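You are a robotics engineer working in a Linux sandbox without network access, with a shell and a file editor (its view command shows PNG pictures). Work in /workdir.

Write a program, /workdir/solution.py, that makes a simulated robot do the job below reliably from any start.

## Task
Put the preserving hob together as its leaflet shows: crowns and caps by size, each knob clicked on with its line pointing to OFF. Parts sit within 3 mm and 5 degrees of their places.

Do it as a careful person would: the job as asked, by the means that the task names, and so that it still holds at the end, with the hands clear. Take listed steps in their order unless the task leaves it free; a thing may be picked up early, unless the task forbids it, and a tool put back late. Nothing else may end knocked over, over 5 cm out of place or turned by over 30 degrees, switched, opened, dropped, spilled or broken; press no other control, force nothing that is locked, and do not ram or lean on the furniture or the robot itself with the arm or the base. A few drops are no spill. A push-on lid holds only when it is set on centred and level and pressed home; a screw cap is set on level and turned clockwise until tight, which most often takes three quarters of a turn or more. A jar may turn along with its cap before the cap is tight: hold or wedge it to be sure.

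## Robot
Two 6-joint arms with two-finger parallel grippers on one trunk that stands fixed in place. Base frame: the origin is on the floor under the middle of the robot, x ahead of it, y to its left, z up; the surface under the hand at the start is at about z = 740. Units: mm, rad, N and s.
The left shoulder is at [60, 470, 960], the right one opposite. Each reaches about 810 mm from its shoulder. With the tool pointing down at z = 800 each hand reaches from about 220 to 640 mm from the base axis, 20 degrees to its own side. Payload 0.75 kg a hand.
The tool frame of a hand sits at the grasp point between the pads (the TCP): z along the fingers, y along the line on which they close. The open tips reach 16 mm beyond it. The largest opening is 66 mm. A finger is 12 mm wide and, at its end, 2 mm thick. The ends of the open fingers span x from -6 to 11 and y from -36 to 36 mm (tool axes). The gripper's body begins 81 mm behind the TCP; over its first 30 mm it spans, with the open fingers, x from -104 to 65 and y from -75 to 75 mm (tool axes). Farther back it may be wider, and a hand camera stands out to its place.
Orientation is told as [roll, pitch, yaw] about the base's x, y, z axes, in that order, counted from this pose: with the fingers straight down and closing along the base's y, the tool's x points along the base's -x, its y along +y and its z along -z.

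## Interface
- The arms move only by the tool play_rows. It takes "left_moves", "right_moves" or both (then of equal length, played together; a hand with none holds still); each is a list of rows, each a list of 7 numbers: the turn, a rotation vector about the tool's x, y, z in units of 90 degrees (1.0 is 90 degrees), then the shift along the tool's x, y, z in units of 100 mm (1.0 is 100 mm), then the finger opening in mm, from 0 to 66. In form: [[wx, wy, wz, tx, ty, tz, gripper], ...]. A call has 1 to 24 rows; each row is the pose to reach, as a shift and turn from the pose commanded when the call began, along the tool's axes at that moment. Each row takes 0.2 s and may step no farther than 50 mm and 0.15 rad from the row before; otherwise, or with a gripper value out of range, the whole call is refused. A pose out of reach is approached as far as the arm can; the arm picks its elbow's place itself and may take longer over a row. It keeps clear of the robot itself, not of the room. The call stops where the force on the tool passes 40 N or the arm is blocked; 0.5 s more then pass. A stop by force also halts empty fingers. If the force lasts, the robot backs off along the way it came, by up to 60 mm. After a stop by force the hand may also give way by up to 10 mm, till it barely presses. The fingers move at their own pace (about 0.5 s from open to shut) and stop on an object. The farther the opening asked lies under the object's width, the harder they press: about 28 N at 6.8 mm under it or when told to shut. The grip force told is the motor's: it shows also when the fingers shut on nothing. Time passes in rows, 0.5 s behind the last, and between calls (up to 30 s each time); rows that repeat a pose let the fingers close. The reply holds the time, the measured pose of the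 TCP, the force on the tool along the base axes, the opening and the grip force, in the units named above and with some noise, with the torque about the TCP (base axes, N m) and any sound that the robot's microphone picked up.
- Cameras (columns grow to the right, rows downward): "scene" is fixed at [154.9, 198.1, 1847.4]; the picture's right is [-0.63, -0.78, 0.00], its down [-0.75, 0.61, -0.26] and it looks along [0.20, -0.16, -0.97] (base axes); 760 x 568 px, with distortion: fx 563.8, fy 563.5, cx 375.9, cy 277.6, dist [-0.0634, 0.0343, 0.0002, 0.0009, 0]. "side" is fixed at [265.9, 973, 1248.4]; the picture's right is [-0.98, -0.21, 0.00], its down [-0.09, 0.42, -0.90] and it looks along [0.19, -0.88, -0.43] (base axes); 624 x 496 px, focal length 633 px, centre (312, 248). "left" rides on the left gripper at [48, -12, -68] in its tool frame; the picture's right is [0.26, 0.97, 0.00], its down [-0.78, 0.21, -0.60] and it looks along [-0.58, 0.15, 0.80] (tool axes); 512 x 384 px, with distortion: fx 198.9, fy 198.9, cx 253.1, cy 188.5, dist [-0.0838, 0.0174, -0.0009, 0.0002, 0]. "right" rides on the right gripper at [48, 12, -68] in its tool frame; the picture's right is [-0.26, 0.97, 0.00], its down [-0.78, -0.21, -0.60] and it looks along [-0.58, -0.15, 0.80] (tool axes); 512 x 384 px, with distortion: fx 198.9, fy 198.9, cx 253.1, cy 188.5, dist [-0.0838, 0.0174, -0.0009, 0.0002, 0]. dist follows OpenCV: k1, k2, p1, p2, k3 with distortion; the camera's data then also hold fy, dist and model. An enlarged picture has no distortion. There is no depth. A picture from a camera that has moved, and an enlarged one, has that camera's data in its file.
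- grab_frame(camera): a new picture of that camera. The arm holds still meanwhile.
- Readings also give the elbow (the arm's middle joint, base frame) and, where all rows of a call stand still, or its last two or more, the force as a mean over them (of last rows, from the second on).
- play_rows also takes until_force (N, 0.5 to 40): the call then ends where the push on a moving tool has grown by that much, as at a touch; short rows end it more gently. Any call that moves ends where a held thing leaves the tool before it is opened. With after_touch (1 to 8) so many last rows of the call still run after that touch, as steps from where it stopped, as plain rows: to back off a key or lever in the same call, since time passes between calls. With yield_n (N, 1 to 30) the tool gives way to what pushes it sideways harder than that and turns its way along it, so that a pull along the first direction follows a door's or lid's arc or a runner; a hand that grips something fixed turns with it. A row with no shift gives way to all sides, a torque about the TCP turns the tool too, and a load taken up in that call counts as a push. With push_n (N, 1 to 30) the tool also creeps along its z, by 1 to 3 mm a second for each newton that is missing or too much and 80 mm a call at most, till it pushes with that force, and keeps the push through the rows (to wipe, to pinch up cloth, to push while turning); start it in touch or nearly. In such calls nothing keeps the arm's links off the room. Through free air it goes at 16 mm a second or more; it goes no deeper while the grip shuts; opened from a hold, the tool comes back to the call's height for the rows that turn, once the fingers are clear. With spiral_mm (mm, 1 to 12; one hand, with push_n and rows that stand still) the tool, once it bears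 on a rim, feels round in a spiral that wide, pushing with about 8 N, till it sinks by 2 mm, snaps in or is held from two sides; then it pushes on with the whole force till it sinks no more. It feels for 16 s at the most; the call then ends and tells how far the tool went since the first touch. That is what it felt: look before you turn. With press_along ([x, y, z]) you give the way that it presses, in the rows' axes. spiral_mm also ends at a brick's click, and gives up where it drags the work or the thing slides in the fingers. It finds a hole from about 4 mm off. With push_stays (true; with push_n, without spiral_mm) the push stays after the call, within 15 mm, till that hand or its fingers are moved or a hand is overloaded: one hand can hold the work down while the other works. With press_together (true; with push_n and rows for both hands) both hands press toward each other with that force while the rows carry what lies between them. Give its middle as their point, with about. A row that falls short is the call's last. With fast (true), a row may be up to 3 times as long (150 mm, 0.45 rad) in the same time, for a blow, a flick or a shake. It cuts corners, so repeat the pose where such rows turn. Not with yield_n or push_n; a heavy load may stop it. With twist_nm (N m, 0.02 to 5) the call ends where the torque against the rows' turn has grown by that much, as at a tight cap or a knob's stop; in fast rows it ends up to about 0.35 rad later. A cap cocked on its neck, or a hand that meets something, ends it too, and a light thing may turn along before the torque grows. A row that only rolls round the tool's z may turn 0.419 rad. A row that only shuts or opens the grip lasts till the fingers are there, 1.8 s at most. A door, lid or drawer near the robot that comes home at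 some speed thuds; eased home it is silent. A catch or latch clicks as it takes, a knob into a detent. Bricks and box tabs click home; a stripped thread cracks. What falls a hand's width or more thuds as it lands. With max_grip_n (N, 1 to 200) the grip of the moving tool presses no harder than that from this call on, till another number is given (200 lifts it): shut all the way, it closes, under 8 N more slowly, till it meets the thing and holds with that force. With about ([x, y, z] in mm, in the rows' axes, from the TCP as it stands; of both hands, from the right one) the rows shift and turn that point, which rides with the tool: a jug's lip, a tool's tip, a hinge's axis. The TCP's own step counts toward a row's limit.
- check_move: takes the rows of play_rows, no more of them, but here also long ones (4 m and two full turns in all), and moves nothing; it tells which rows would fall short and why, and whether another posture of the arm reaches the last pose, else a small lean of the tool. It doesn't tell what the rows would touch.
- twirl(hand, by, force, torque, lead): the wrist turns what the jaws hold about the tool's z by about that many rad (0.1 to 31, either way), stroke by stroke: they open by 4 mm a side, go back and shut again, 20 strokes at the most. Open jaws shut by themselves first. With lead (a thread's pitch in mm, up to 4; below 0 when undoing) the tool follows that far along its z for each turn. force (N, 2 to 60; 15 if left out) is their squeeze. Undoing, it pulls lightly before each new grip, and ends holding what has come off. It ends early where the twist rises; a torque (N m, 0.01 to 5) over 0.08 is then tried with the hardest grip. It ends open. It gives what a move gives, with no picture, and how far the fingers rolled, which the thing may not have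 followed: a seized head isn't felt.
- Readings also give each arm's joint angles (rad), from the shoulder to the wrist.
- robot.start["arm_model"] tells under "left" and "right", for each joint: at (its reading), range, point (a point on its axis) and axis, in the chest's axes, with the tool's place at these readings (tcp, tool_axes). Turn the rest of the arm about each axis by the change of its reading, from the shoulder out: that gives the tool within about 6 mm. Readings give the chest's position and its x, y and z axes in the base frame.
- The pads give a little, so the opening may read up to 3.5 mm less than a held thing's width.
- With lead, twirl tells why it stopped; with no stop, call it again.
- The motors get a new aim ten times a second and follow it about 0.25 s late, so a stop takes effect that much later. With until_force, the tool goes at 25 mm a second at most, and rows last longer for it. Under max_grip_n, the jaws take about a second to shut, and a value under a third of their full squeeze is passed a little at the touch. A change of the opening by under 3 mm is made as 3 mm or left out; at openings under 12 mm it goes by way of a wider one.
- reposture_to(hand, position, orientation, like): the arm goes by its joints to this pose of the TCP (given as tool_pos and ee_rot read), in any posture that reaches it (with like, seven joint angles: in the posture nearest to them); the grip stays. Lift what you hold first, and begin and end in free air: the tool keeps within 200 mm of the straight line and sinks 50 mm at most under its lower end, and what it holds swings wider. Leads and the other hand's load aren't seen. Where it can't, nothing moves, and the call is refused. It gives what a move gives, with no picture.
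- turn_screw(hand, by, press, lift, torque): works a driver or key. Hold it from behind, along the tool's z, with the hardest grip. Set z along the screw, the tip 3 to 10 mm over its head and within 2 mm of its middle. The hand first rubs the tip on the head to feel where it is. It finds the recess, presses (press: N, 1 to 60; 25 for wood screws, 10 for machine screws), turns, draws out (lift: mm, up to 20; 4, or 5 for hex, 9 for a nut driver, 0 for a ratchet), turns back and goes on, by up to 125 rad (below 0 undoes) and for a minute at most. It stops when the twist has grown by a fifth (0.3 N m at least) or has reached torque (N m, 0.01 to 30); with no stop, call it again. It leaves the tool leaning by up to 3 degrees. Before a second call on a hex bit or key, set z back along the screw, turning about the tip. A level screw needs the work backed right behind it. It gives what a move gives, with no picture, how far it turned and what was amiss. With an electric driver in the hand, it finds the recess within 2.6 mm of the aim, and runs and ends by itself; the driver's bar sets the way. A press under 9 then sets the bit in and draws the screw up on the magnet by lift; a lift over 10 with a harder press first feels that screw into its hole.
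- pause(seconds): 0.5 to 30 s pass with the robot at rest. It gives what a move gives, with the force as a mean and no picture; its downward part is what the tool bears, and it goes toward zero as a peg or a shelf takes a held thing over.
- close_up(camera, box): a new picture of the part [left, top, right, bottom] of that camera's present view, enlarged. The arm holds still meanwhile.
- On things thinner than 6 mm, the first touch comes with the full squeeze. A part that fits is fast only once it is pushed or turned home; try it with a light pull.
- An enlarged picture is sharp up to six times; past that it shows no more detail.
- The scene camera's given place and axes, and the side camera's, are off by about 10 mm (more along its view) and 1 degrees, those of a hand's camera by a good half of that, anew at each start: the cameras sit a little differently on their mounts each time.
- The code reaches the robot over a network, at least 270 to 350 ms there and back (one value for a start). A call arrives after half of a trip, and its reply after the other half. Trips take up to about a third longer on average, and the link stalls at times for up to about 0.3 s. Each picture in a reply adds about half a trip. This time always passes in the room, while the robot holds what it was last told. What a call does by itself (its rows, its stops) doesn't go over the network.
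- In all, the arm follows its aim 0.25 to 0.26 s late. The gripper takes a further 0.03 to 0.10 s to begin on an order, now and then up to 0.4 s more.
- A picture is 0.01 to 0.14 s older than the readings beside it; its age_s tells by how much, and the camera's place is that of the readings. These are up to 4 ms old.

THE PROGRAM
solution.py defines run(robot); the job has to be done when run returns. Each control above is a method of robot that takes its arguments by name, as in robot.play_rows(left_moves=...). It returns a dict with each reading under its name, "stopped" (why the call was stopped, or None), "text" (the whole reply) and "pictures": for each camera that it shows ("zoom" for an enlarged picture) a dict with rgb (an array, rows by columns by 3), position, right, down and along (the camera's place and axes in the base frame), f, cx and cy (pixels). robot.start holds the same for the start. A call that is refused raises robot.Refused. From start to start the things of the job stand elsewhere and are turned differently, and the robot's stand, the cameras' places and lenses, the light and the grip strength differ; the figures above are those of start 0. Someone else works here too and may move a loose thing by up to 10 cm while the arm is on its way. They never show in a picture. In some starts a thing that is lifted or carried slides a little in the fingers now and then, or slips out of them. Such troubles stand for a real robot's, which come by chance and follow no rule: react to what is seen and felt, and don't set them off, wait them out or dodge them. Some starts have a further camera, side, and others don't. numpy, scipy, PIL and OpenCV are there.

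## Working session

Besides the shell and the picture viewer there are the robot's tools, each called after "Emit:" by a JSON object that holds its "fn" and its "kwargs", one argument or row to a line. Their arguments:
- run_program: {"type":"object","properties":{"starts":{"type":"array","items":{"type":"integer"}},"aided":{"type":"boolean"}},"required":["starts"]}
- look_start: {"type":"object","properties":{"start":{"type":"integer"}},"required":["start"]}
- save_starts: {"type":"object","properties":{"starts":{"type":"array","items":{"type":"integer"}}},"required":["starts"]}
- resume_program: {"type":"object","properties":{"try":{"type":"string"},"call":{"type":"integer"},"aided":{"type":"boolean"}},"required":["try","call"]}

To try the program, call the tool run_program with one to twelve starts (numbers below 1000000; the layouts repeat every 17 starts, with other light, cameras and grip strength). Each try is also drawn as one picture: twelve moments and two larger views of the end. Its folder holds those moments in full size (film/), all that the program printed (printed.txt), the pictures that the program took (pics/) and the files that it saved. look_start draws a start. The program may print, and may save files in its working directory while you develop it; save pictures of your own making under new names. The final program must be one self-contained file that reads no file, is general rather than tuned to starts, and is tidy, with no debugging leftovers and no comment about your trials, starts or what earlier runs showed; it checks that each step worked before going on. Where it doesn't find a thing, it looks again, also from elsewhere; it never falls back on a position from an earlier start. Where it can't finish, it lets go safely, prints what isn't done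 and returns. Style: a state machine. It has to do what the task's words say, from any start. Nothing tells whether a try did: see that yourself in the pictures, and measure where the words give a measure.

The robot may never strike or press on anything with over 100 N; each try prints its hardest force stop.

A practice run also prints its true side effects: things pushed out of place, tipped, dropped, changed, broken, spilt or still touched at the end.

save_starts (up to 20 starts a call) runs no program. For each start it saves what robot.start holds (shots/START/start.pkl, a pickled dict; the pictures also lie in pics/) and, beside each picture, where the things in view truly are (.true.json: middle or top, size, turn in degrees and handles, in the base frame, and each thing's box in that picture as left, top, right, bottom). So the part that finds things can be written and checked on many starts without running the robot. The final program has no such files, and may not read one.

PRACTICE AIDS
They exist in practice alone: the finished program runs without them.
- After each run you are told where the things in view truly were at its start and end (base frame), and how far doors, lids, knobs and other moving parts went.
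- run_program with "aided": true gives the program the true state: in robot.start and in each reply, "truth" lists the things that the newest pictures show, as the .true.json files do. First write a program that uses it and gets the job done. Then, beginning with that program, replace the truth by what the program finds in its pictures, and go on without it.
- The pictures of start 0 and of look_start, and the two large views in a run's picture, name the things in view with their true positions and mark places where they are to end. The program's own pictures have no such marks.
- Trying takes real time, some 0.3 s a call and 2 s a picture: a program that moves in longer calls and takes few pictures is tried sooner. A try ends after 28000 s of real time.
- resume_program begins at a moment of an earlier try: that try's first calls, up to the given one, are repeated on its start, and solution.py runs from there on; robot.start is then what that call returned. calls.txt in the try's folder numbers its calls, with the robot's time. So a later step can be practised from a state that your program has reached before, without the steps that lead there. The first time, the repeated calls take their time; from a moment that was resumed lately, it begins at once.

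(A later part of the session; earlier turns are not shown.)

```bash
cd /workdir; cat src/g_plan.py src/h_look.py
```

```text
# ---------------------------------------------------------------- what stands where, and planning

ROBOT_PRISMS = [prism(-50, 0, (250, 700), top=95)] + [prism(*s[:2], radius=110, top=300) for s in SHOULDERS.values()]


@dataclass(eq=False)
class Part:
    kind: Kind
    T: np.ndarray
    seat: int = None        # the seat that it has been put on
    relays: int = 0         # how often it has been set down on the way


@dataclass
class Move:
    """One pick and place. Source and target are poses of the part, the grasp is the hand's pose on it."""
    cost: float
    part: Part
    side: str
    grasp: np.ndarray
    source: np.ndarray
    target: np.ndarray
    seat: int = None


def hand_points(opening):
    """Points on the outside of the hand, in its frame."""
    sections = [finger_corners(back) for back in (0, 3, 6, 10, 14, 19, 24, 30, 37, 45, 54, 64, 75)]
    finger = np.vstack([np.vstack([c, (c[0] + c[2]) / 2, (c[1] + c[3]) / 2, (c[2] + c[3]) / 2]) for c in sections])
    finger[:, 1] = np.minimum(finger[:, 1], 28) + opening / 2
    return np.vstack([finger, finger * (1, -1, 1),
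                      block((-30, 0, 30), np.linspace(-75, 75, 11), (-97,)),
                      block((36, 48, 60), (-28, -14, 0, 14, 28), (-72, -95)),
                      block((-110, -70), (-35, 0, 35), (-115,)),
                      block((-45, 45), (-45, 45), (-130, -215))])


def part_points(kind):
    """Points on the underside of a part."""
    if kind is SUPPORT:
        return np.vstack([block((-55, 55), np.linspace(-55, 55, 15), (0,)), block(np.linspace(-55, 55, 15), (-55, 55), (0,))])
    return lathe([(kind.radius, 0), (kind.radius / 2, 0)], sides=16)


def clearance(points, prisms, far=30.):
    """Least distance of each set of points (..., n, 3) from the prisms, up to `far`."""
    least = np.full(points.shape[:-1], far)
    low, high = points.reshape(-1, 3).min(0) - far, points.reshape(-1, 3).max(0) + far
    for x, y, yaw, half_x, half_y, radius, top in prisms:
        size = np.hypot(half_x, half_y) + radius
        if top < low[2] or not (low[0] - size < x < high[0] + size and low[1] - size < y < high[1] + size):
            continue
        near = points[..., 2] < top + far
        dx, dy, dz = (points[near] - (x, y, top)).T
        u, v = abs(dx * np.cos(yaw) + dy * np.sin(yaw)) - half_x, abs(dy * np.cos(yaw) - dx * np.sin(yaw)) - half_y
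        aside = np.hypot(np.maximum(u, 0), np.maximum(v, 0)) - radius
        least[near] = np.minimum(least[near], np.hypot(np.maximum(aside, 0), np.maximum(dz, 0)))
    return least.min(-1)


def approach_opening(kind):
    return min(OPEN, kind.width + 16)


def release_opening(kind):
    return min(OPEN, kind.width + 9)


def grasps(kind):
    """Poses of the hand on a part, and what each costs."""
    tilts = np.radians([0, 8, 16, 23, 29, 35, 40, 45])
    stances = [(0, tilt) for tilt in tilts]
    if kind is KNOB:
        stances = [(yaw, tilt) for yaw in (0, np.pi) for tilt in np.r_[tilts[:5], -tilts[1:5]]]
    return (np.array([hand_pose(grip, yaw, tilt) for grip in kind.grips for yaw, tilt in stances]),
            np.repeat(2. * np.arange(len(kind.grips)), len(stances)))


def turns(kind):
    """The turns about z that leave a part as it was."""
    count = kind.symmetry or 24
    return spin(2, np.arange(count) * 2 * np.pi / count)


class World:
    """The hob, the parts, and the moves that the arms can make among them."""

    def __init__(self, arms, hob, leaflet, front):
        self.arms, self.hob, self.leaflet, self.front = arms, hob, leaflet, front
        self.parts = []

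    def seat_pose(self, kind, seat):
        return self.hob @ pose(kind.seats[seat])

    def free_seats(self, kind):
        taken = [part.seat for part in self.parts if part.kind is kind]
        return [seat for seat in range(len(kind.seats)) if seat not in taken]

    def prisms(self, without=None):
        groups = [(ROBOT_PRISMS, pose(TABLE * UP)), (HOB_PRISMS, self.hob), (LEAFLET_PRISMS, self.leaflet)]
        groups += [(part.kind.prisms, part.T) for part in self.parts if part is not without]
        return np.array([(*carry(T, [(x, y, 0)])[0, :2], heading(T), half_x, half_y, radius, T[2, 3] + top)
                         for prisms, T in groups for x, y, half_x, half_y, radius, top in prisms])

    def things(self, near, without=None):
        """The parts about a point, as things that block the view."""
        return [(part.kind.shape, part.T) for part in self.parts
                if part is not without and np.linalg.norm(part.T[:2, 3] - near[:2]) < 260]

    def strain(self, side, hands, rise):
        """How awkward each of the hand poses is for the arm; infinite if it cannot take it and rise from it."""
        calibration = self.arms[side].calibration
        q = calibration.joints(hands)
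        _, _, elbow, forearm, pitch, roll = np.moveaxis(q, -1, 0)
        raised = calibration.joints(pose(rise * UP) @ hands)[..., 2]
        able = ((elbow > .42) & (raised > .3) & (elbow < 2.3) & (abs(forearm) < 1.7)
                & (pitch > .35) & (pitch < 2.05) & (abs(roll) < 2.85))
        strain = ((lean(hands @ DOWN) / .55) ** 2 + .12 * roll ** 2 + .3 * forearm ** 2
                  + 3 * np.maximum(.6 - elbow, 0) + 3 * np.maximum(.7 - pitch, 0))
        return np.where(able, strain, np.inf)

    def options(self, side, kind, T, hands_on, prisms, opening):
        """For each hand pose on a part, the cost of having it on the part at T, and the part's best turned pose."""
        turned = T @ turns(kind)
        hands = turned[None] @ hands_on[:, None]
        cost = self.strain(side, hands, 60 if kind is SUPPORT else 35)
        able = np.isfinite(cost)
        if able.any():
            room = clearance(carry(hands[able], hand_points(opening)), prisms)
            cost[able] += np.where(room > 1.5, 4 * np.exp(-room / 3.5), np.inf)
        return cost.min(1), turned[cost.argmin(1)]

    def spots(self, kind, prisms):
        """Free poses on the table between the arms where a part can be set down, with their costs."""
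        places = block(np.arange(-self.front, -100., 12.), np.arange(-420., 421., 12.), (0,))
        yaws = np.arange(12 if kind is KNOB else 6 if kind is SUPPORT else 1) * (np.pi / 6 if kind is KNOB else np.pi / 12)
        poses = (self.hob @ pose(places)[:, None] @ spin(2, yaws)).reshape(-1, 4, 4)
        poses = poses[abs(poses[:, 1, 3]) < 230]
        footprints = carry(poses, part_points(kind))
        edge = carry(inv(self.hob), footprints.reshape(-1, 3))[:, 0].reshape(len(poses), -1).min(1) + self.front
        room = np.minimum(clearance(footprints, prisms, 45.), edge + (0 if kind is SUPPORT else -15))
        if kind is SUPPORT:
            room = np.minimum(room, clearance(carry(poses, block(*[np.linspace(-40, 40, 5)] * 2, (0,))), prisms, 45.))
        poses, room = poses[room > 6], room[room > 6]
        cost = 3 * np.exp(-room / 12)
        reach = np.max([np.linalg.norm(poses[:, :2, 3] - s[:2], axis=1) for s in SHOULDERS.values()], axis=0)
        chosen = []
        for i in np.argsort(cost + np.maximum(reach - 540, 0) / 100):
            if all(np.linalg.norm(poses[i, :2, 3] - poses[j, :2, 3]) > 45
                   or abs(wrap(heading(poses[i]) - heading(poses[j]))) > .2 for j in chosen):
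                chosen.append(i)
                if len(chosen) == (48 if kind.symmetry else 10):
                    break
        return zip(poses[chosen], cost[chosen])

    def plan(self, part, seats):
        """The best next move that brings a part to one of the seats, directly or by way of the table."""
        kind, prisms = part.kind, self.prisms(part)
        hands_on, prices = grasps(kind)
        wide, narrow = approach_opening(kind), release_opening(kind)
        picks = {side: self.options(side, kind, part.T, hands_on, prisms, wide) for side in self.arms}
        ends = {(side, seat): self.options(side, kind, pose(kind.let_go * UP) @ self.seat_pose(kind, seat),
                                           hands_on, prisms, narrow) for side in self.arms for seat in seats}

        def leg(side, end, seat=None, extra=0.):
            costs = picks[side][0] + end[0] + prices + extra
            g = costs.argmin()
            target = end[1][g] if seat is None else pose(-kind.let_go * UP) @ end[1][g]
            return Move(costs[g], part, side, hands_on[g], picks[side][1][g], target, seat)

        moves = [leg(side, end, seat) for (side, seat), end in ends.items()]
        toll = 2.5 + 6 * part.relays
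        if min(move.cost for move in moves) > toll + 1:
            for spot, cost in self.spots(kind, prisms):
                there = {side: self.options(side, kind, spot, hands_on, prisms, wide) for side in self.arms}
                onward = min((there[side][0] + end[0] + prices).min() for (side, _), end in ends.items())
                moves += [leg(side, there[side], extra=toll + cost + onward) for side in self.arms]
        best = min(moves, key=lambda move: move.cost)
        return best if np.isfinite(best.cost) else None

    def route(self, side, start, end, points, prisms):
        """The lowest way from over the start to over the end on which the points pass clear of everything."""
        shoulder = self.arms[side].shoulder()
        for z in max(start[2, 3], end[2, 3]) + np.arange(0., 170., 10.):
            path = within_reach(shoulder, sweep(shoulder, *(pose((z - T[2, 3]) * UP) @ T for T in (start, end)), 60))
            if clearance(carry(path, points), prisms).min() > 16:
                break
        return path


# ---------------------------------------------------------------- what the hand cameras see

SIGHTS = [((-130, 200, 150), -50, 10), ((-60, 330, 150), -90, 0), ((20, 230, 140), -130, 0),
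          ((-20, 110, 130), -40, 30), ((-130, 60, 130), 0, 15), ((-150, -20, 130), 40, 0)]


def sight_poses(side, hob):
    """Hand poses, high over the table, from which the camera sees the hob from several sides."""
    s = np.sign(SHOULDERS[side][1])
    return [hob @ hand_pose((x, s * y, z), s * np.radians(yaw), np.radians(tilt)) for (x, y, z), yaw, tilt in SIGHTS]


def calibrate_arm(arm, views, hob):
    """Set the camera's mount and the arm's calibration from views of the hob. True if enough of them fit."""
    arm.mount, share = fit_mount([view.picture for view in views], arm.side, arm.width())
    rough = Calibration(arm.side)
    arm.calibration = rough
    for old in views:
        view = arm.view(old.picture, old.q)
        shifts = [(0, 0), (30, 0), (-30, 0), (0, 30), (0, -30)][:1 if len(rough.sightings) > 2 else 5]
        fit = max((Fit([view], HOB, hob, np.r_[[15] * 3, [.06] * 3], (30, 20, 10, 5, 2.5, 1.2), view.hand,
                       begin=pose((x, y, 0)) @ hob) for x, y in shifts), key=lambda fit: fit.count)
        if fit.count > 60 and fit.share > .55:
            rough.learn(view.q, hob @ inv(fit.T) @ view.hand, fit.info)
    fine = Calibration(arm.side)
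    for old in views:
        view = arm.view(old.picture, old.q)
        fit = Fit([view], HOB, hob, np.r_[[4] * 3, [.02] * 3], (6, 3, 1.5, 1), view.hand)
        if fit.count > 60 and fit.share > .55:
            fine.learn(view.q, hob @ inv(fit.T) @ view.hand, fit.info)
    arm.calibration = fine
    return share > .5 and len(fine.sightings) >= 4


def extent(kind):
    """Corners of a box round a part."""
    r = 55 if kind is SUPPORT else kind.radius + 6
    return block((-r, r), (-r, r), (0, kind.height))


def see_standing(arm, kind, guess, doubt, things, tilt=.01):
    """Fit a part that stands within about `doubt` mm of the guess; gives the fit and the views."""
    whole = arm.look()
    spread = np.r_[doubt, doubt, doubt / 2, tilt, tilt, .1 * bool(kind.symmetry)]
    fit = Fit([whole], kind.shape, guess, spread, (2 * doubt, doubt, 2, 1), blockers=things)
    close = arm.look_closer(whole, carry(fit.T, extent(kind)))
    return Fit([close], kind.shape, guess, spread, (2, 1, .6), blockers=things, begin=fit.T), [whole, close]


def see_held(arm, kind, held):
    """The pose in the hand of a part that was last known at `held`, with the fit and the views."""
    whole = arm.look()
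    spread = np.r_[3, 1, 3, .04, .15, .04]
    fits = [Fit([whole], kind.shape, whole.hand @ held, spread, (6, 4, 2, 1), whole.hand,
                begin=whole.hand @ spin(1, pivot) @ held) for pivot in (0, .15, -.15)]
    rough = inv(whole.hand) @ max(fits, key=lambda fit: fit.count).T
    close = arm.look_closer(whole, carry(whole.hand @ rough, extent(kind)))
    fit = Fit([close], kind.shape, close.hand @ held, spread, (2, 1, .6), close.hand, begin=close.hand @ rough)
    return inv(close.hand) @ fit.T, fit, [whole, close]


def see_hob(arm, views, hob, things):
    """Where the hob is for this arm in its present posture; the arm's calibration learns from it."""
    view = views[-1]
    fit = Fit(views, HOB, hob, np.r_[[2.5] * 3, [.01] * 3], (5, 2.5, 1.2, .7), view.hand, things)
    if fit.count < 40 or fit.share < .4:
        return None
    arm.calibration.learn(view.q, hob @ inv(fit.T) @ view.hand, fit.info)
    return arm.calibration.hand(view.q) @ inv(view.hand) @ fit.T
```

```bash
cd /workdir; cat src/j_job.py; cat dev/dbg.py dev/ov.py dev/lib.py dev/sub.py dev/build.py dev/pics.py
```

```text
# ---------------------------------------------------------------- the job

class Job:
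    """A state machine: each state is a method that does its step, checks it and returns the next state."""

    def __init__(self, robot):
        self.arms = {side: Arm(robot, side) for side in SHOULDERS}
        self.scene = SceneCamera(robot)
        self.world = self.move = self.arm = self.held = None
        self.setbacks = 0

    def run(self):
        state = self.start
        while state:
            state = state()

    # ---- helpers

    def travel(self, end, step=42.):
        """Take the hand, with what it holds, up, across and down to a pose."""
        arm, points = self.arm, hand_points(self.arm.width())
        carried = None if self.held is None else self.move.part
        if carried:
            points = np.vstack([points, carry(self.held, part_points(carried.kind))])
        if not arm.synced:
            arm.sync()
        path = self.world.route(arm.side, arm.hand(), end, points, self.world.prisms(carried))
        return all(np.linalg.norm(leg[-1, :3, 3] - leg[0, :3, 3]) < 3 and leg is not path or arm.follow(leg, step)
                   for leg in (straight(arm.hand(), path[0], 25), path, straight(path[-1], end, 25)))

    def around(self, T):
        """Whatever may block the view of the part that is being moved."""
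        return self.world.things(T[:3, 3], self.move.part) + [(HOB, self.world.hob)]

    def setback(self, state):
        self.setbacks += 1
        return state if self.setbacks < 8 else self.give_up

    # ---- getting ready

    def start(self):
        for arm in self.arms.values():
            arm.sync()
            arm.swing(arm.parking())
        return self.find_hob

    def find_hob(self):
        hob = self.scene.calibrate()
        if hob is None:
            return self.setback(self.find_hob)
        top = self.scene.overview()
        self.world = World(self.arms, hob, find_leaflet(top, hob), table_front(top, hob))
        return self.calibrate

    def calibrate(self):
        for arm in self.arms.values():
            views = []
            for end in sight_poses(arm.side, self.world.hob):
                arm.swing(end)
                views.append(arm.look())
            done = calibrate_arm(arm, views, self.world.hob)
            arm.swing(arm.parking())
            if not done:
                return self.setback(self.calibrate)
        return self.survey

    # ---- one part

    def survey(self):
        top, world = self.scene.overview(), self.world
        found = []
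        for kind in KINDS:
            for guess in candidates(top, kind, TABLE, 10) if world.free_seats(kind) else ():
                if (abs(carry(inv(world.hob), [guess[:3, 3]])[0, :2]) > (100, 195)).any():
                    fit = fit_standing(top, kind, guess, [(HOB, world.hob)])
                    found += [(fit.share, Part(kind, fit.T))] if fit else []
        known, world.parts = world.parts, [part for part in world.parts if part.seat is not None]
        for _, part in sorted(found, key=lambda entry: -entry[0]):
            apart = lambda other: np.linalg.norm(other.T[:2, 3] - part.T[:2, 3])
            if (sum(other.kind is part.kind for other in world.parts) < len(part.kind.seats)
                    and all(apart(other) > 25 for other in world.parts)):
                part.relays = max([other.relays for other in known if apart(other) < 20], default=0)
                world.parts.append(part)
        return self.choose

    def choose(self):
        world = self.world
        step = next((step for step in STEPS if any(world.free_seats(kind) for kind in step)), None)
        if step is None:
            return None
        loose = [part for part in world.parts if part.kind in step and part.seat is None]
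        for parts in ([part for part in loose if part.relays], loose):
            moves = [move for move in (world.plan(part, world.free_seats(part.kind)) for part in parts) if move]
            if moves:
                self.move = min(moves, key=lambda move: move.cost)
                self.arm = self.arms[self.move.side]
                self.retries = 0
                return self.approach
        return self.setback(self.survey)

    def approach(self):
        move, arm, kind = self.move, self.arm, self.move.part.kind
        arm.opening = approach_opening(kind)
        over = lambda height: pose((height - move.grasp[2, 3]) * UP) @ move.source @ move.grasp
        for height, doubt in ((85, 6), (kind.height + 20, 3)):
            if not (self.travel(over(height)) if doubt > 3 else arm.shift(over(height))):
                return self.setback(self.retreat)
            fit, _ = see_standing(arm, kind, move.source, doubt, self.around(move.source))
            if fit.share < .5:
                return self.setback(self.retreat)
            move.source = fit.T
        return self.grasp

    def grasp(self):
        move, arm, kind = self.move, self.arm, self.move.part.kind
        hand = move.source @ move.grasp
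        arm.settle(pose((kind.height + 6 - move.grasp[2, 3]) * UP) @ hand, slack=(1.3, 1.3, 3, .02))
        if not arm.shift(hand, 10):
            return self.setback(self.let_go)
        arm.settle(hand, slack=(1.4, 1.4, 1.6, .03), tries=3)
        self.held = inv(arm.hand()) @ move.source
        arm.grip(0)
        if not -5 < arm.width() - kind.width < 2:
            return self.setback(self.let_go)
        if not arm.shift(pose((30 if kind is SUPPORT else 20) * UP) @ hand, 10):
            return self.setback(self.let_go)
        self.held, fit, _ = see_held(arm, kind, self.held)
        return self.transport if fit.share > .5 else self.setback(self.let_go)

    def transport(self):
        move, kind = self.move, self.move.part.kind
        if not self.travel(pose((kind.depth + 16) * UP) @ move.target @ inv(self.held), 32):
            return self.setback(self.let_go)
        return self.align

    def measure(self, fit, views):
        """The part's pose in the frame of its target, both as the views show them."""
        move, world = self.move, self.world
        on_hand = inv(views[-1].hand) @ fit.T
        hob = see_hob(self.arm, views, world.hob, world.things(move.target[:3, 3], move.part) + [(move.part.kind.shape, fit.T)])
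        self.aim = move.target if hob is None else hob @ inv(world.hob) @ move.target
        return inv(self.aim) @ self.arm.calibration.hand(views[-1].q) @ on_hand

    def over(self, height, aside=(0, 0)):
        """The hand's pose that has the held part at a height over its target."""
        return pose((*aside, height)) @ self.aim @ inv(self.held)

    def height(self):
        return (inv(self.aim) @ self.arm.hand() @ self.held)[2, 3]

    def align(self):
        self.held, fit, views = see_held(self.arm, self.move.part.kind, self.held)
        self.measure(fit, views)
        return self.lower

    def lower(self):
        move, arm, kind = self.move, self.arm, self.move.part.kind
        depth, let_go = (0, 0) if move.seat is None else (kind.depth, kind.let_go)
        top = depth
        arm.shift(self.over(top + 9), 10)
        for attempt in range(5):
            aside = .5 * (attempt > 1) * np.array([np.cos(2.1 * attempt), np.sin(2.1 * attempt)])
            arm.settle(self.over(top + 3.5, aside), self.held[:3, 3], (.8, .8, 1.5, .015), 3)
            goal = top + 2
            while goal > let_go - 3:
                goal = max(min(goal, self.height()) - 7, let_go - 3)
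                if not arm.shift(self.over(goal, aside), 4, free=False):
                    return self.setback(self.let_go)
                if self.height() > max(goal + 3.5, let_go + 2.2):
                    break
            else:
                return self.check
            top = min(depth, self.height())
            arm.shift(self.over(top + 6), 10)
        return self.back_off

    def back_off(self):
        self.arm.shift(self.over(self.move.part.kind.depth + 14), 10)
        self.retries += 1
        return self.align if self.retries < 5 else self.setback(self.let_go)

    def check(self):
        move, kind = self.move, self.move.part.kind
        self.held, fit, views = see_held(self.arm, kind, self.held)
        off = self.measure(fit, views)
        if move.seat is None:
            return self.release
        if np.linalg.norm(off[:2, 3]) > 3 or off[2, 3] > kind.let_go + (5 if kind is TUBE else 2.8):
            return self.back_off
        return self.press if kind is KNOB else self.release

    def press(self):
        arm = self.arm
        arm.heard = ''
        for depth in np.arange(10, 60, 4):
            if not arm.shift(self.over(-depth), 5, free=False) or 'snap' in arm.heard or arm.push() > 33:
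                break
        return self.release

    def release(self):
        move, arm, kind = self.move, self.arm, self.move.part.kind
        arm.relax()
        arm.grip(release_opening(kind))
        self.held = None
        move.part.T, move.part.seat = move.target, move.seat
        move.part.relays += move.seat is None
        arm.shift(pose((kind.height + 18 - move.grasp[2, 3]) * UP) @ arm.hand(), 15)
        return self.inspect

    def inspect(self):
        move, arm, kind = self.move, self.arm, self.move.part.kind
        if move.seat is not None:
            arm.grip(OPEN)
            fit, views = see_standing(arm, kind, self.aim, 3, self.around(move.target), .04)
            self.measure(fit, views)
        return self.retreat

    def let_go(self):
        arm = self.arm
        arm.grip(approach_opening(self.move.part.kind))
        self.held = None
        arm.shift(pose(35 * UP) @ arm.hand(), 15)
        return self.retreat

    def retreat(self):
        self.travel(self.arm.parking())
        return self.survey

    def give_up(self):
        print('Not done')


def run(robot):
    Job(robot).run()
import pickle as _pk, time as _tm
np.set_printoptions(suppress=True,linewidth=220,precision=1)
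_LOG=None
def say(*a):
    print(*a,file=_LOG,flush=True)
def six(T): return twist(T)*[1,1,1,57.3,57.3,57.3]
class _Proxy:
    def __init__(s,r): s._r=r; s.start=r.start; s.Refused=r.Refused; s.n=0; s.clock=0; s.truth=r.start.get('truth'); s.truths=[(0,s.truth)]
    def __getattr__(s,name):
        f=getattr(s._r,name)
        def call(**k):
            r=f(**k); s.n+=1; s.clock=r.get('clock',s.clock)
            for p in (r.get('pictures') or {}).values(): p['index']=s.n+1
            if r.get('truth'): s.truth=r['truth']; s.truths.append((s.n,s.truth))
            if r.get('stopped'): say('    STOP',s.n,name,r['stopped'])
            snd=[l for l in r.get('text','').split('\n') if 'sound' in l.lower() or 'click' in l.lower() or 'thud' in l.lower() or 'hear' in l.lower()]
            if snd: say('    SOUND',s.n,snd)
            if name=='play_rows' and len(k)>1: say('    OPT',{a:b for a,b in k.items() if 'moves' not in a},' | '.join(l for l in r['text'].split('\n') if not l.startswith(('left_','right_','chest','clock')))[:400])
            return r
        return call
_FITS=[];_MOVES=[];_STATE=[None]
def _record(tag,fit,shape_name,extra=''):
    rec=dict(tag=tag,shape=shape_name,T=fit.T,good=fit.good,n=_R.n,views=[(v.picture['index'],v.T,getattr(v,'hand',None),v.project(carry(fit.T,p)).astype(np.float32)) for v,p,*_ in fit.matches])
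    _FITS.append(rec); say(f'    {tag} #{len(_FITS)-1} pic{rec["views"][-1][0]} {shape_name} share {fit.share:.2f} n {fit.count} x {fit.x*[1,1,1,57.3,57.3,57.3]} doubt {fit.doubt*[1,1,1,57.3,57.3,57.3]} {extra}')
_last=[None]
_Fit=Fit
class Fit(_Fit):
    def __init__(s,*a,**k): _Fit.__init__(s,*a,**k); _last[0]=s
def _wrap(name,after):
    f=globals()[name]
    def g(*a,**k):
        r=f(*a,**k); after(r,*a,**k); return r
    globals()[name]=g
_wrap('see_standing',lambda r,arm,kind,*a,**k:_record('stand',r[0],kind.name))
_wrap('see_held',lambda r,arm,kind,held,*a,**k:_record('held',r[1],kind.name,f'w {arm.width()} lean {np.degrees(lean(r[1].T)):.1f}'))
_wrap('see_hob',lambda r,arm,views,hob,*a,**k:_record('hob',_last[0],'hob','' if r is None else six(inv(hob)@r)))
_wrap('calibrate_arm',lambda r,arm,*a:say('    calib',arm.side,r,len(arm.calibration.sightings),six(arm.mount@inv(MOUNTS[arm.side])),np.abs(arm.calibration.values/Calibration.SPREAD).max().round(1)))
_meas=Job.measure
def _m(s,fit,views):
    r=_meas(s,fit,views); say('    OFF',six(r),_truth(s)); return r
Job.measure=_m
_follow=Arm.follow
def _f(s,path,*a,**k):
    h0=s.hand(); q0=s.angles(s.reading()); r=_follow(s,path,*a,**k); h=s.hand()
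    _MOVES.append(dict(n=_R.n,side=s.side,q0=q0,q=s.angles(s.reading()),cmd=s.angles(s.command),want=s.calibration.joints(path[-1:])[0],trend=s.trend.copy(),free=k.get('free',True),w=s.width(),state=_STATE[0],F=s.reply[s.side+'_wrist_force'],joints=s.reply[s.side+'_joint angles']))
    say(f'      mv {_R.n} d {path[-1][:3,3]-h0[:3,3]} miss {np.r_[h[:3,3]-path[-1][:3,3],six(h@inv(path[-1]))[3:]]} F {np.array(s.reply[s.side+"_wrist_force"])} w {s.width()}', (f'h {_JOB.height():.1f} '+_truth(_JOB)[5:]) if _STATE[0][0] in('lower','press') else ''); return r
Arm.follow=_f
_NAMES={'mixer tube':TUBE,'pan support':SUPPORT,'hob knob':KNOB}
for _s,_a,_b in zip(BURNERS,CROWNS,CAPS): _NAMES[_s+' burner crown']=_a; _NAMES[_s+' burner cap']=_b
def _truth(job):
    if not _R.truth or job.move is None: return ''
    hob=[t for t in _R.start['truth'] if t['name']=='preserving hob']
    if not hob: return ''
    c=np.r_[np.array(hob[0]['centre'][:2])+[0,10],TABLE]; m=job.move; l=carry(inv(job.world.hob),[m.target[:3,3]])[0]
    ts=[t for t in _R.truth if _NAMES.get(t['name']) is m.part.kind]
    if not ts: return 'no truth'
    t=min(ts,key=lambda t:np.linalg.norm(np.array(t['centre'][:2])-c[:2]-l[:2]))
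    return f"TRUTH off {np.r_[t['centre'][:2],t['foot_top_z'][0]]-c-l} tilt {t['tilt']} yaw {t['yaw']}"
def run(robot):
    global _LOG,_R,_JOB
    _LOG=open('log.txt','w'); _R=_Proxy(robot); _JOB=job=Job(_R); state=job.start; t0=_tm.time()
    try:
        while state:
            name=state.__name__; m=job.move; _STATE[0]=(name,m and m.part.kind.name,job.held is not None)
            say(f'[{_R.n} {_R.clock:.0f}s {_tm.time()-t0:.0f}r] {name}', f'{m.part.kind.name} {m.side} tilt {np.degrees(lean(m.grasp@DOWN)):.0f} from {m.source[:3,3]} to {m.target[:3,3]} seat {m.seat} cost {m.cost:.1f}' if name=='approach' else '')
            state=state()
            if name=='survey': say('    loose',len([p for p in job.world.parts if p.seat is None]),'seated',len([p for p in job.world.parts if p.seat is not None]))
            if name in('inspect',): say('   ',_truth(job))
            if name=='retreat' and globals().get('STOP_AFTER') and STOP_AFTER(job): break
    finally:
        _pk.dump(dict(fits=_FITS,moves=_MOVES,truths=_R.truths,hob=job.world and job.world.hob),open('dbg.pkl','wb'))
        print('time',_R.clock,round(_tm.time()-t0),'setbacks',job.setbacks)
import sys,pickle,cv2,numpy as np,glob
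from sheet import sheet
from pics import picture
run=glob.glob('/workdir/runs/'+sys.argv[1])[0]; F=pickle.load(open(run+'/dbg.pkl','rb'))['fits']; ims=[];lab=[]
for a in sys.argv[2:]:
    if a[0]=='p': ims.append(picture(run,int(a[1:]))['rgb']); lab.append(a); continue
    r=F[int(a)]; i=0
    for idx,T,hand,px in r['views']:
        im=picture(run,idx)['rgb']; im=(255*(im/255)**.7).astype(np.uint8).copy(); g=r['good'][i:i+len(px)]; i+=len(px)
        for u,ok in zip(px,g):
            if abs(u).max()<3000: cv2.circle(im,tuple(int(x) for x in u*16),18,(0,255,0) if ok else (255,0,255),-1,cv2.LINE_AA,4)
        ims.append(im); lab.append(f"{a} {r['tag']} p{idx}")
sheet(ims,'a',min(4,len(ims)),480,lab)
import glob,pickle,sys,json,time
for f in sorted(glob.glob('/workdir/src/[a-y]_*.py')): exec(compile(open(f).read(),f,'exec'),globals())
from sheet import sheet
np.set_printoptions(suppress=True,linewidth=200,precision=2)
def reading(r,h):
    T=pose(r[h+'_tool_pos']); T[:3,:3]=Rotation.from_euler('xyz',r[h+'_ee_rot']).as_matrix()@np.diag([-1.,1,-1]); return T
def show(view,shape=None,T=None,fit=None,k=1,gamma=.7,blockers=(),im=None):
    if im is None: im=cv2.resize((255*(view.rgb/255)**gamma).astype(np.uint8),None,fx=k,fy=k,interpolation=cv2.INTER_CUBIC)
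    def dots(px,col):
        for u in px:
            if abs(u).max()<3000: cv2.circle(im,tuple(int(x) for x in ((u+.5)*k-.5)*16),12,col,-1,cv2.LINE_AA,4)
    if fit is not None:
        i=0
        for v,p,n,q,f in fit.matches:
            g=fit.good[i:i+len(p)]; i+=len(p)
            if v is view: px=v.project(carry(fit.T,p)); dots(px[g],(0,255,0)); dots(px[~g],(255,0,255))
    if shape is not None: dots(view.project(carry(T,outline(view,shape,T,blockers)[0])),(0,255,255))
    return im
def loadpic(path):
    d=json.load(open(path+'.json')); d['rgb']=cv2.imread(path+'.png')[:,:,::-1]; return d
def loadrun(run): return pickle.load(open(f'/workdir/runs/{run}/log.pkl','rb'))
def sub(f,a,b,n=1):
    f='/workdir/'+f; s=open(f).read(); assert s.count(a)==n,(f,a,s.count(a)); open(f,'w').write(s.replace(a,b))
def between(f,a,b,new):
    f='/workdir/'+f; s=open(f).read(); i=s.index(a); j=s.index(b,i) if b else len(s); open(f,'w').write(s[:i]+new+s[j:])
import sys,glob
src=''.join(open(f).read() for f in sorted(glob.glob('/workdir/src/[a-z]_*.py')))
for f in sys.argv[1:]: src+='\n\n'+open('/workdir/dev/'+f).read()
open('/workdir/solution.py','w').write(src)
import glob,os,functools,json,cv2
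@functools.cache
def table(run):
    files=sorted((f for f in glob.glob(run+'/pics/*.png') if not os.path.basename(f).startswith('000')),key=lambda f:int(os.path.basename(f).split('_')[0]))
    calls=[int(l.split()[0]) for l in open(run+'/calls.txt') if 'grab_frame' in l or 'close_up' in l]
    assert len(files)==len(calls),(len(files),len(calls))
    return {c+1:f for c,f in zip(calls,files)}
def picture(run,idx):
    f=table(run)[idx]; d=json.load(open(f[:-4]+'.json')); d['rgb']=cv2.imread(f)[:,:,::-1]; return d
```

```bash
cd /workdir; for s in 2 4 10; do echo == $s; grep -E '^\[|loose|STOP|SOUND' runs/012_start$s/log.txt | grep -vE '\] (grasp|transport|align|lower|check|release|inspect|choose)' | tail -42 | cut -c1-170; done
```

```text
== 2
[451 662s 400r] retreat 
[453 670s 402r] survey 
    loose 7 seated 8
[460 670s 408r] approach small cap right tilt 40 from [ 367.8 -325.1  740. ] to [593.9  12.  807. ] seat 0 cost 5.1
[493 727s 438r] retreat 
[495 735s 440r] survey 
    loose 6 seated 9
[502 735s 446r] approach pan support left tilt 16 from [590.3 292.8 740. ] to [593.9 137.  782. ] seat 0 cost 2.2
[534 785s 473r] retreat 
[536 793s 475r] survey 
    loose 5 seated 10
[543 793s 482r] approach pan support left tilt 0 from [477.6 458.  740. ] to [382.9  72.1 740. ] seat None cost 5.1
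[570 838s 502r] retreat 
[572 844s 503r] survey 
    loose 5 seated 10
[579 844s 509r] approach pan support right tilt 16 from [383.2  70.8 740. ] to [ 593.8 -113.   782. ] seat 2 cost 1.8
[611 895s 537r] retreat 
[613 903s 539r] survey 
    loose 4 seated 11
[620 903s 545r] approach pan support left tilt 40 from [366.5 234.7 740. ] to [593.9  12.  782. ] seat 1 cost 5.4
[660 977s 597r] back_off 
[685 1021s 628r] back_off 
[709 1063s 661r] back_off 
[730 1101s 689r] back_off 
[752 1140s 726r] back_off 
[753 1142s 727r] let_go 
[755 1146s 728r] retreat 
[757 1152s 730r] survey 
    loose 3 seated 11
[764 1152s 735r] survey 
    loose 3 seated 11
[771 1152s 741r] survey 
    loose 3 seated 11
[778 1152s 747r] survey 
    loose 3 seated 11
[785 1152s 753r] survey 
    loose 3 seated 11
[792 1152s 758r] survey 
    loose 3 seated 11
[799 1152s 764r] survey 
    loose 3 seated 11
[806 1152s 769r] give_up 
== 4
[0 0s 0r] start 
[4 10s 3r] find_hob 
[16 10s 16r] calibrate 
[42 72s 47r] survey 
    loose 14 seated 0
[51 72s 58r] approach mixer tube left tilt 0 from [368.1 289.3 740. ] to [528.8 142.1 762. ] seat 0 cost 0.8
    STOP 62 play_rows stopped in row 7 (left hand): the held thing left the tool; the commanded pose is now the measured one
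[62 94s 66r] let_go 
[64 97s 68r] retreat 
[67 104s 70r] survey 
    loose 14 seated 0
[76 104s 80r] approach mixer tube left tilt 0 from [368.1 289.  740. ] to [528.8 142.1 762. ] seat 0 cost 0.8
[108 149s 102r] retreat 
[110 156s 104r] survey 
    loose 13 seated 1
[119 156s 113r] approach mixer tube right tilt 8 from [ 271.4 -229.   740. ] to [ 524.  -107.9  762. ] seat 2 cost 1.1
[162 219s 148r] retreat 
[164 226s 150r] survey 
    loose 12 seated 2
[173 226s 160r] survey 
    loose 12 seated 2
[182 226s 168r] survey 
    loose 12 seated 2
[191 226s 176r] survey 
    loose 12 seated 2
[200 226s 183r] survey 
    loose 12 seated 2
[209 226s 192r] survey 
    loose 12 seated 2
[218 226s 200r] survey 
    loose 12 seated 2
[227 226s 209r] give_up 
== 10
[0 0s 0r] start 
[4 10s 3r] find_hob 
[16 10s 18r] calibrate 
[42 73s 51r] survey 
    loose 15 seated 0
[51 73s 63r] approach mixer tube left tilt 0 from [363.9 199.8 740. ] to [612.  223.4 762. ] seat 0 cost 0.6
[86 125s 93r] back_off 
    STOP 93 play_rows stopped in row 3 (left hand): the force on the tool passed its limit at 40 N (the readings are from after the stop); the commanded pose is now the m
[97 141s 106r] back_off 
    STOP 98 play_rows stopped in row 5 (left hand): the force on the tool passed its limit at 40 N (the readings are from after the stop); the commanded pose is now the m
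[107 151s 114r] back_off 
    STOP 115 play_rows stopped in row 6 (left hand): the force on the tool passed its limit at 40 N (the readings are from after the stop); the commanded pose is now the 
[115 162s 121r] let_go 
[117 165s 123r] retreat 
[120 170s 125r] survey 
    loose 14 seated 0
[129 170s 134r] approach mixer tube left tilt 8 from [384.5 -32.5 740. ] to [612.  223.4 762. ] seat 0 cost 0.6
    STOP 130 play_rows stopped in row 5 (left hand): the force on the tool passed its limit at 44 N (the readings are from after the stop) (hand on the robot's body); the
[130 178s 135r] retreat 
[133 185s 138r] survey 
    loose 14 seated 0
[142 185s 146r] approach mixer tube left tilt 8 from [384.5 -32.5 740. ] to [612.  223.4 762. ] seat 0 cost 0.6
[182 243s 175r] retreat 
[184 251s 177r] survey 
    loose 13 seated 1
[193 251s 187r] approach mixer tube left tilt 16 from [447.1 -27.3 740. ] to [613.1  98.4 762. ] seat 1 cost 1.5
[225 299s 211r] retreat 
[227 307s 213r] survey 
    loose 12 seated 2
[236 307s 222r] survey 
    loose 12 seated 2
[245 307s 231r] survey 
    loose 12 seated 2
[254 307s 239r] survey 
    loose 12 seated 2
[263 307s 248r] survey 
    loose 12 seated 2
[272 307s 255r] survey 
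    loose 12 seated 2
[281 307s 264r] give_up 
```

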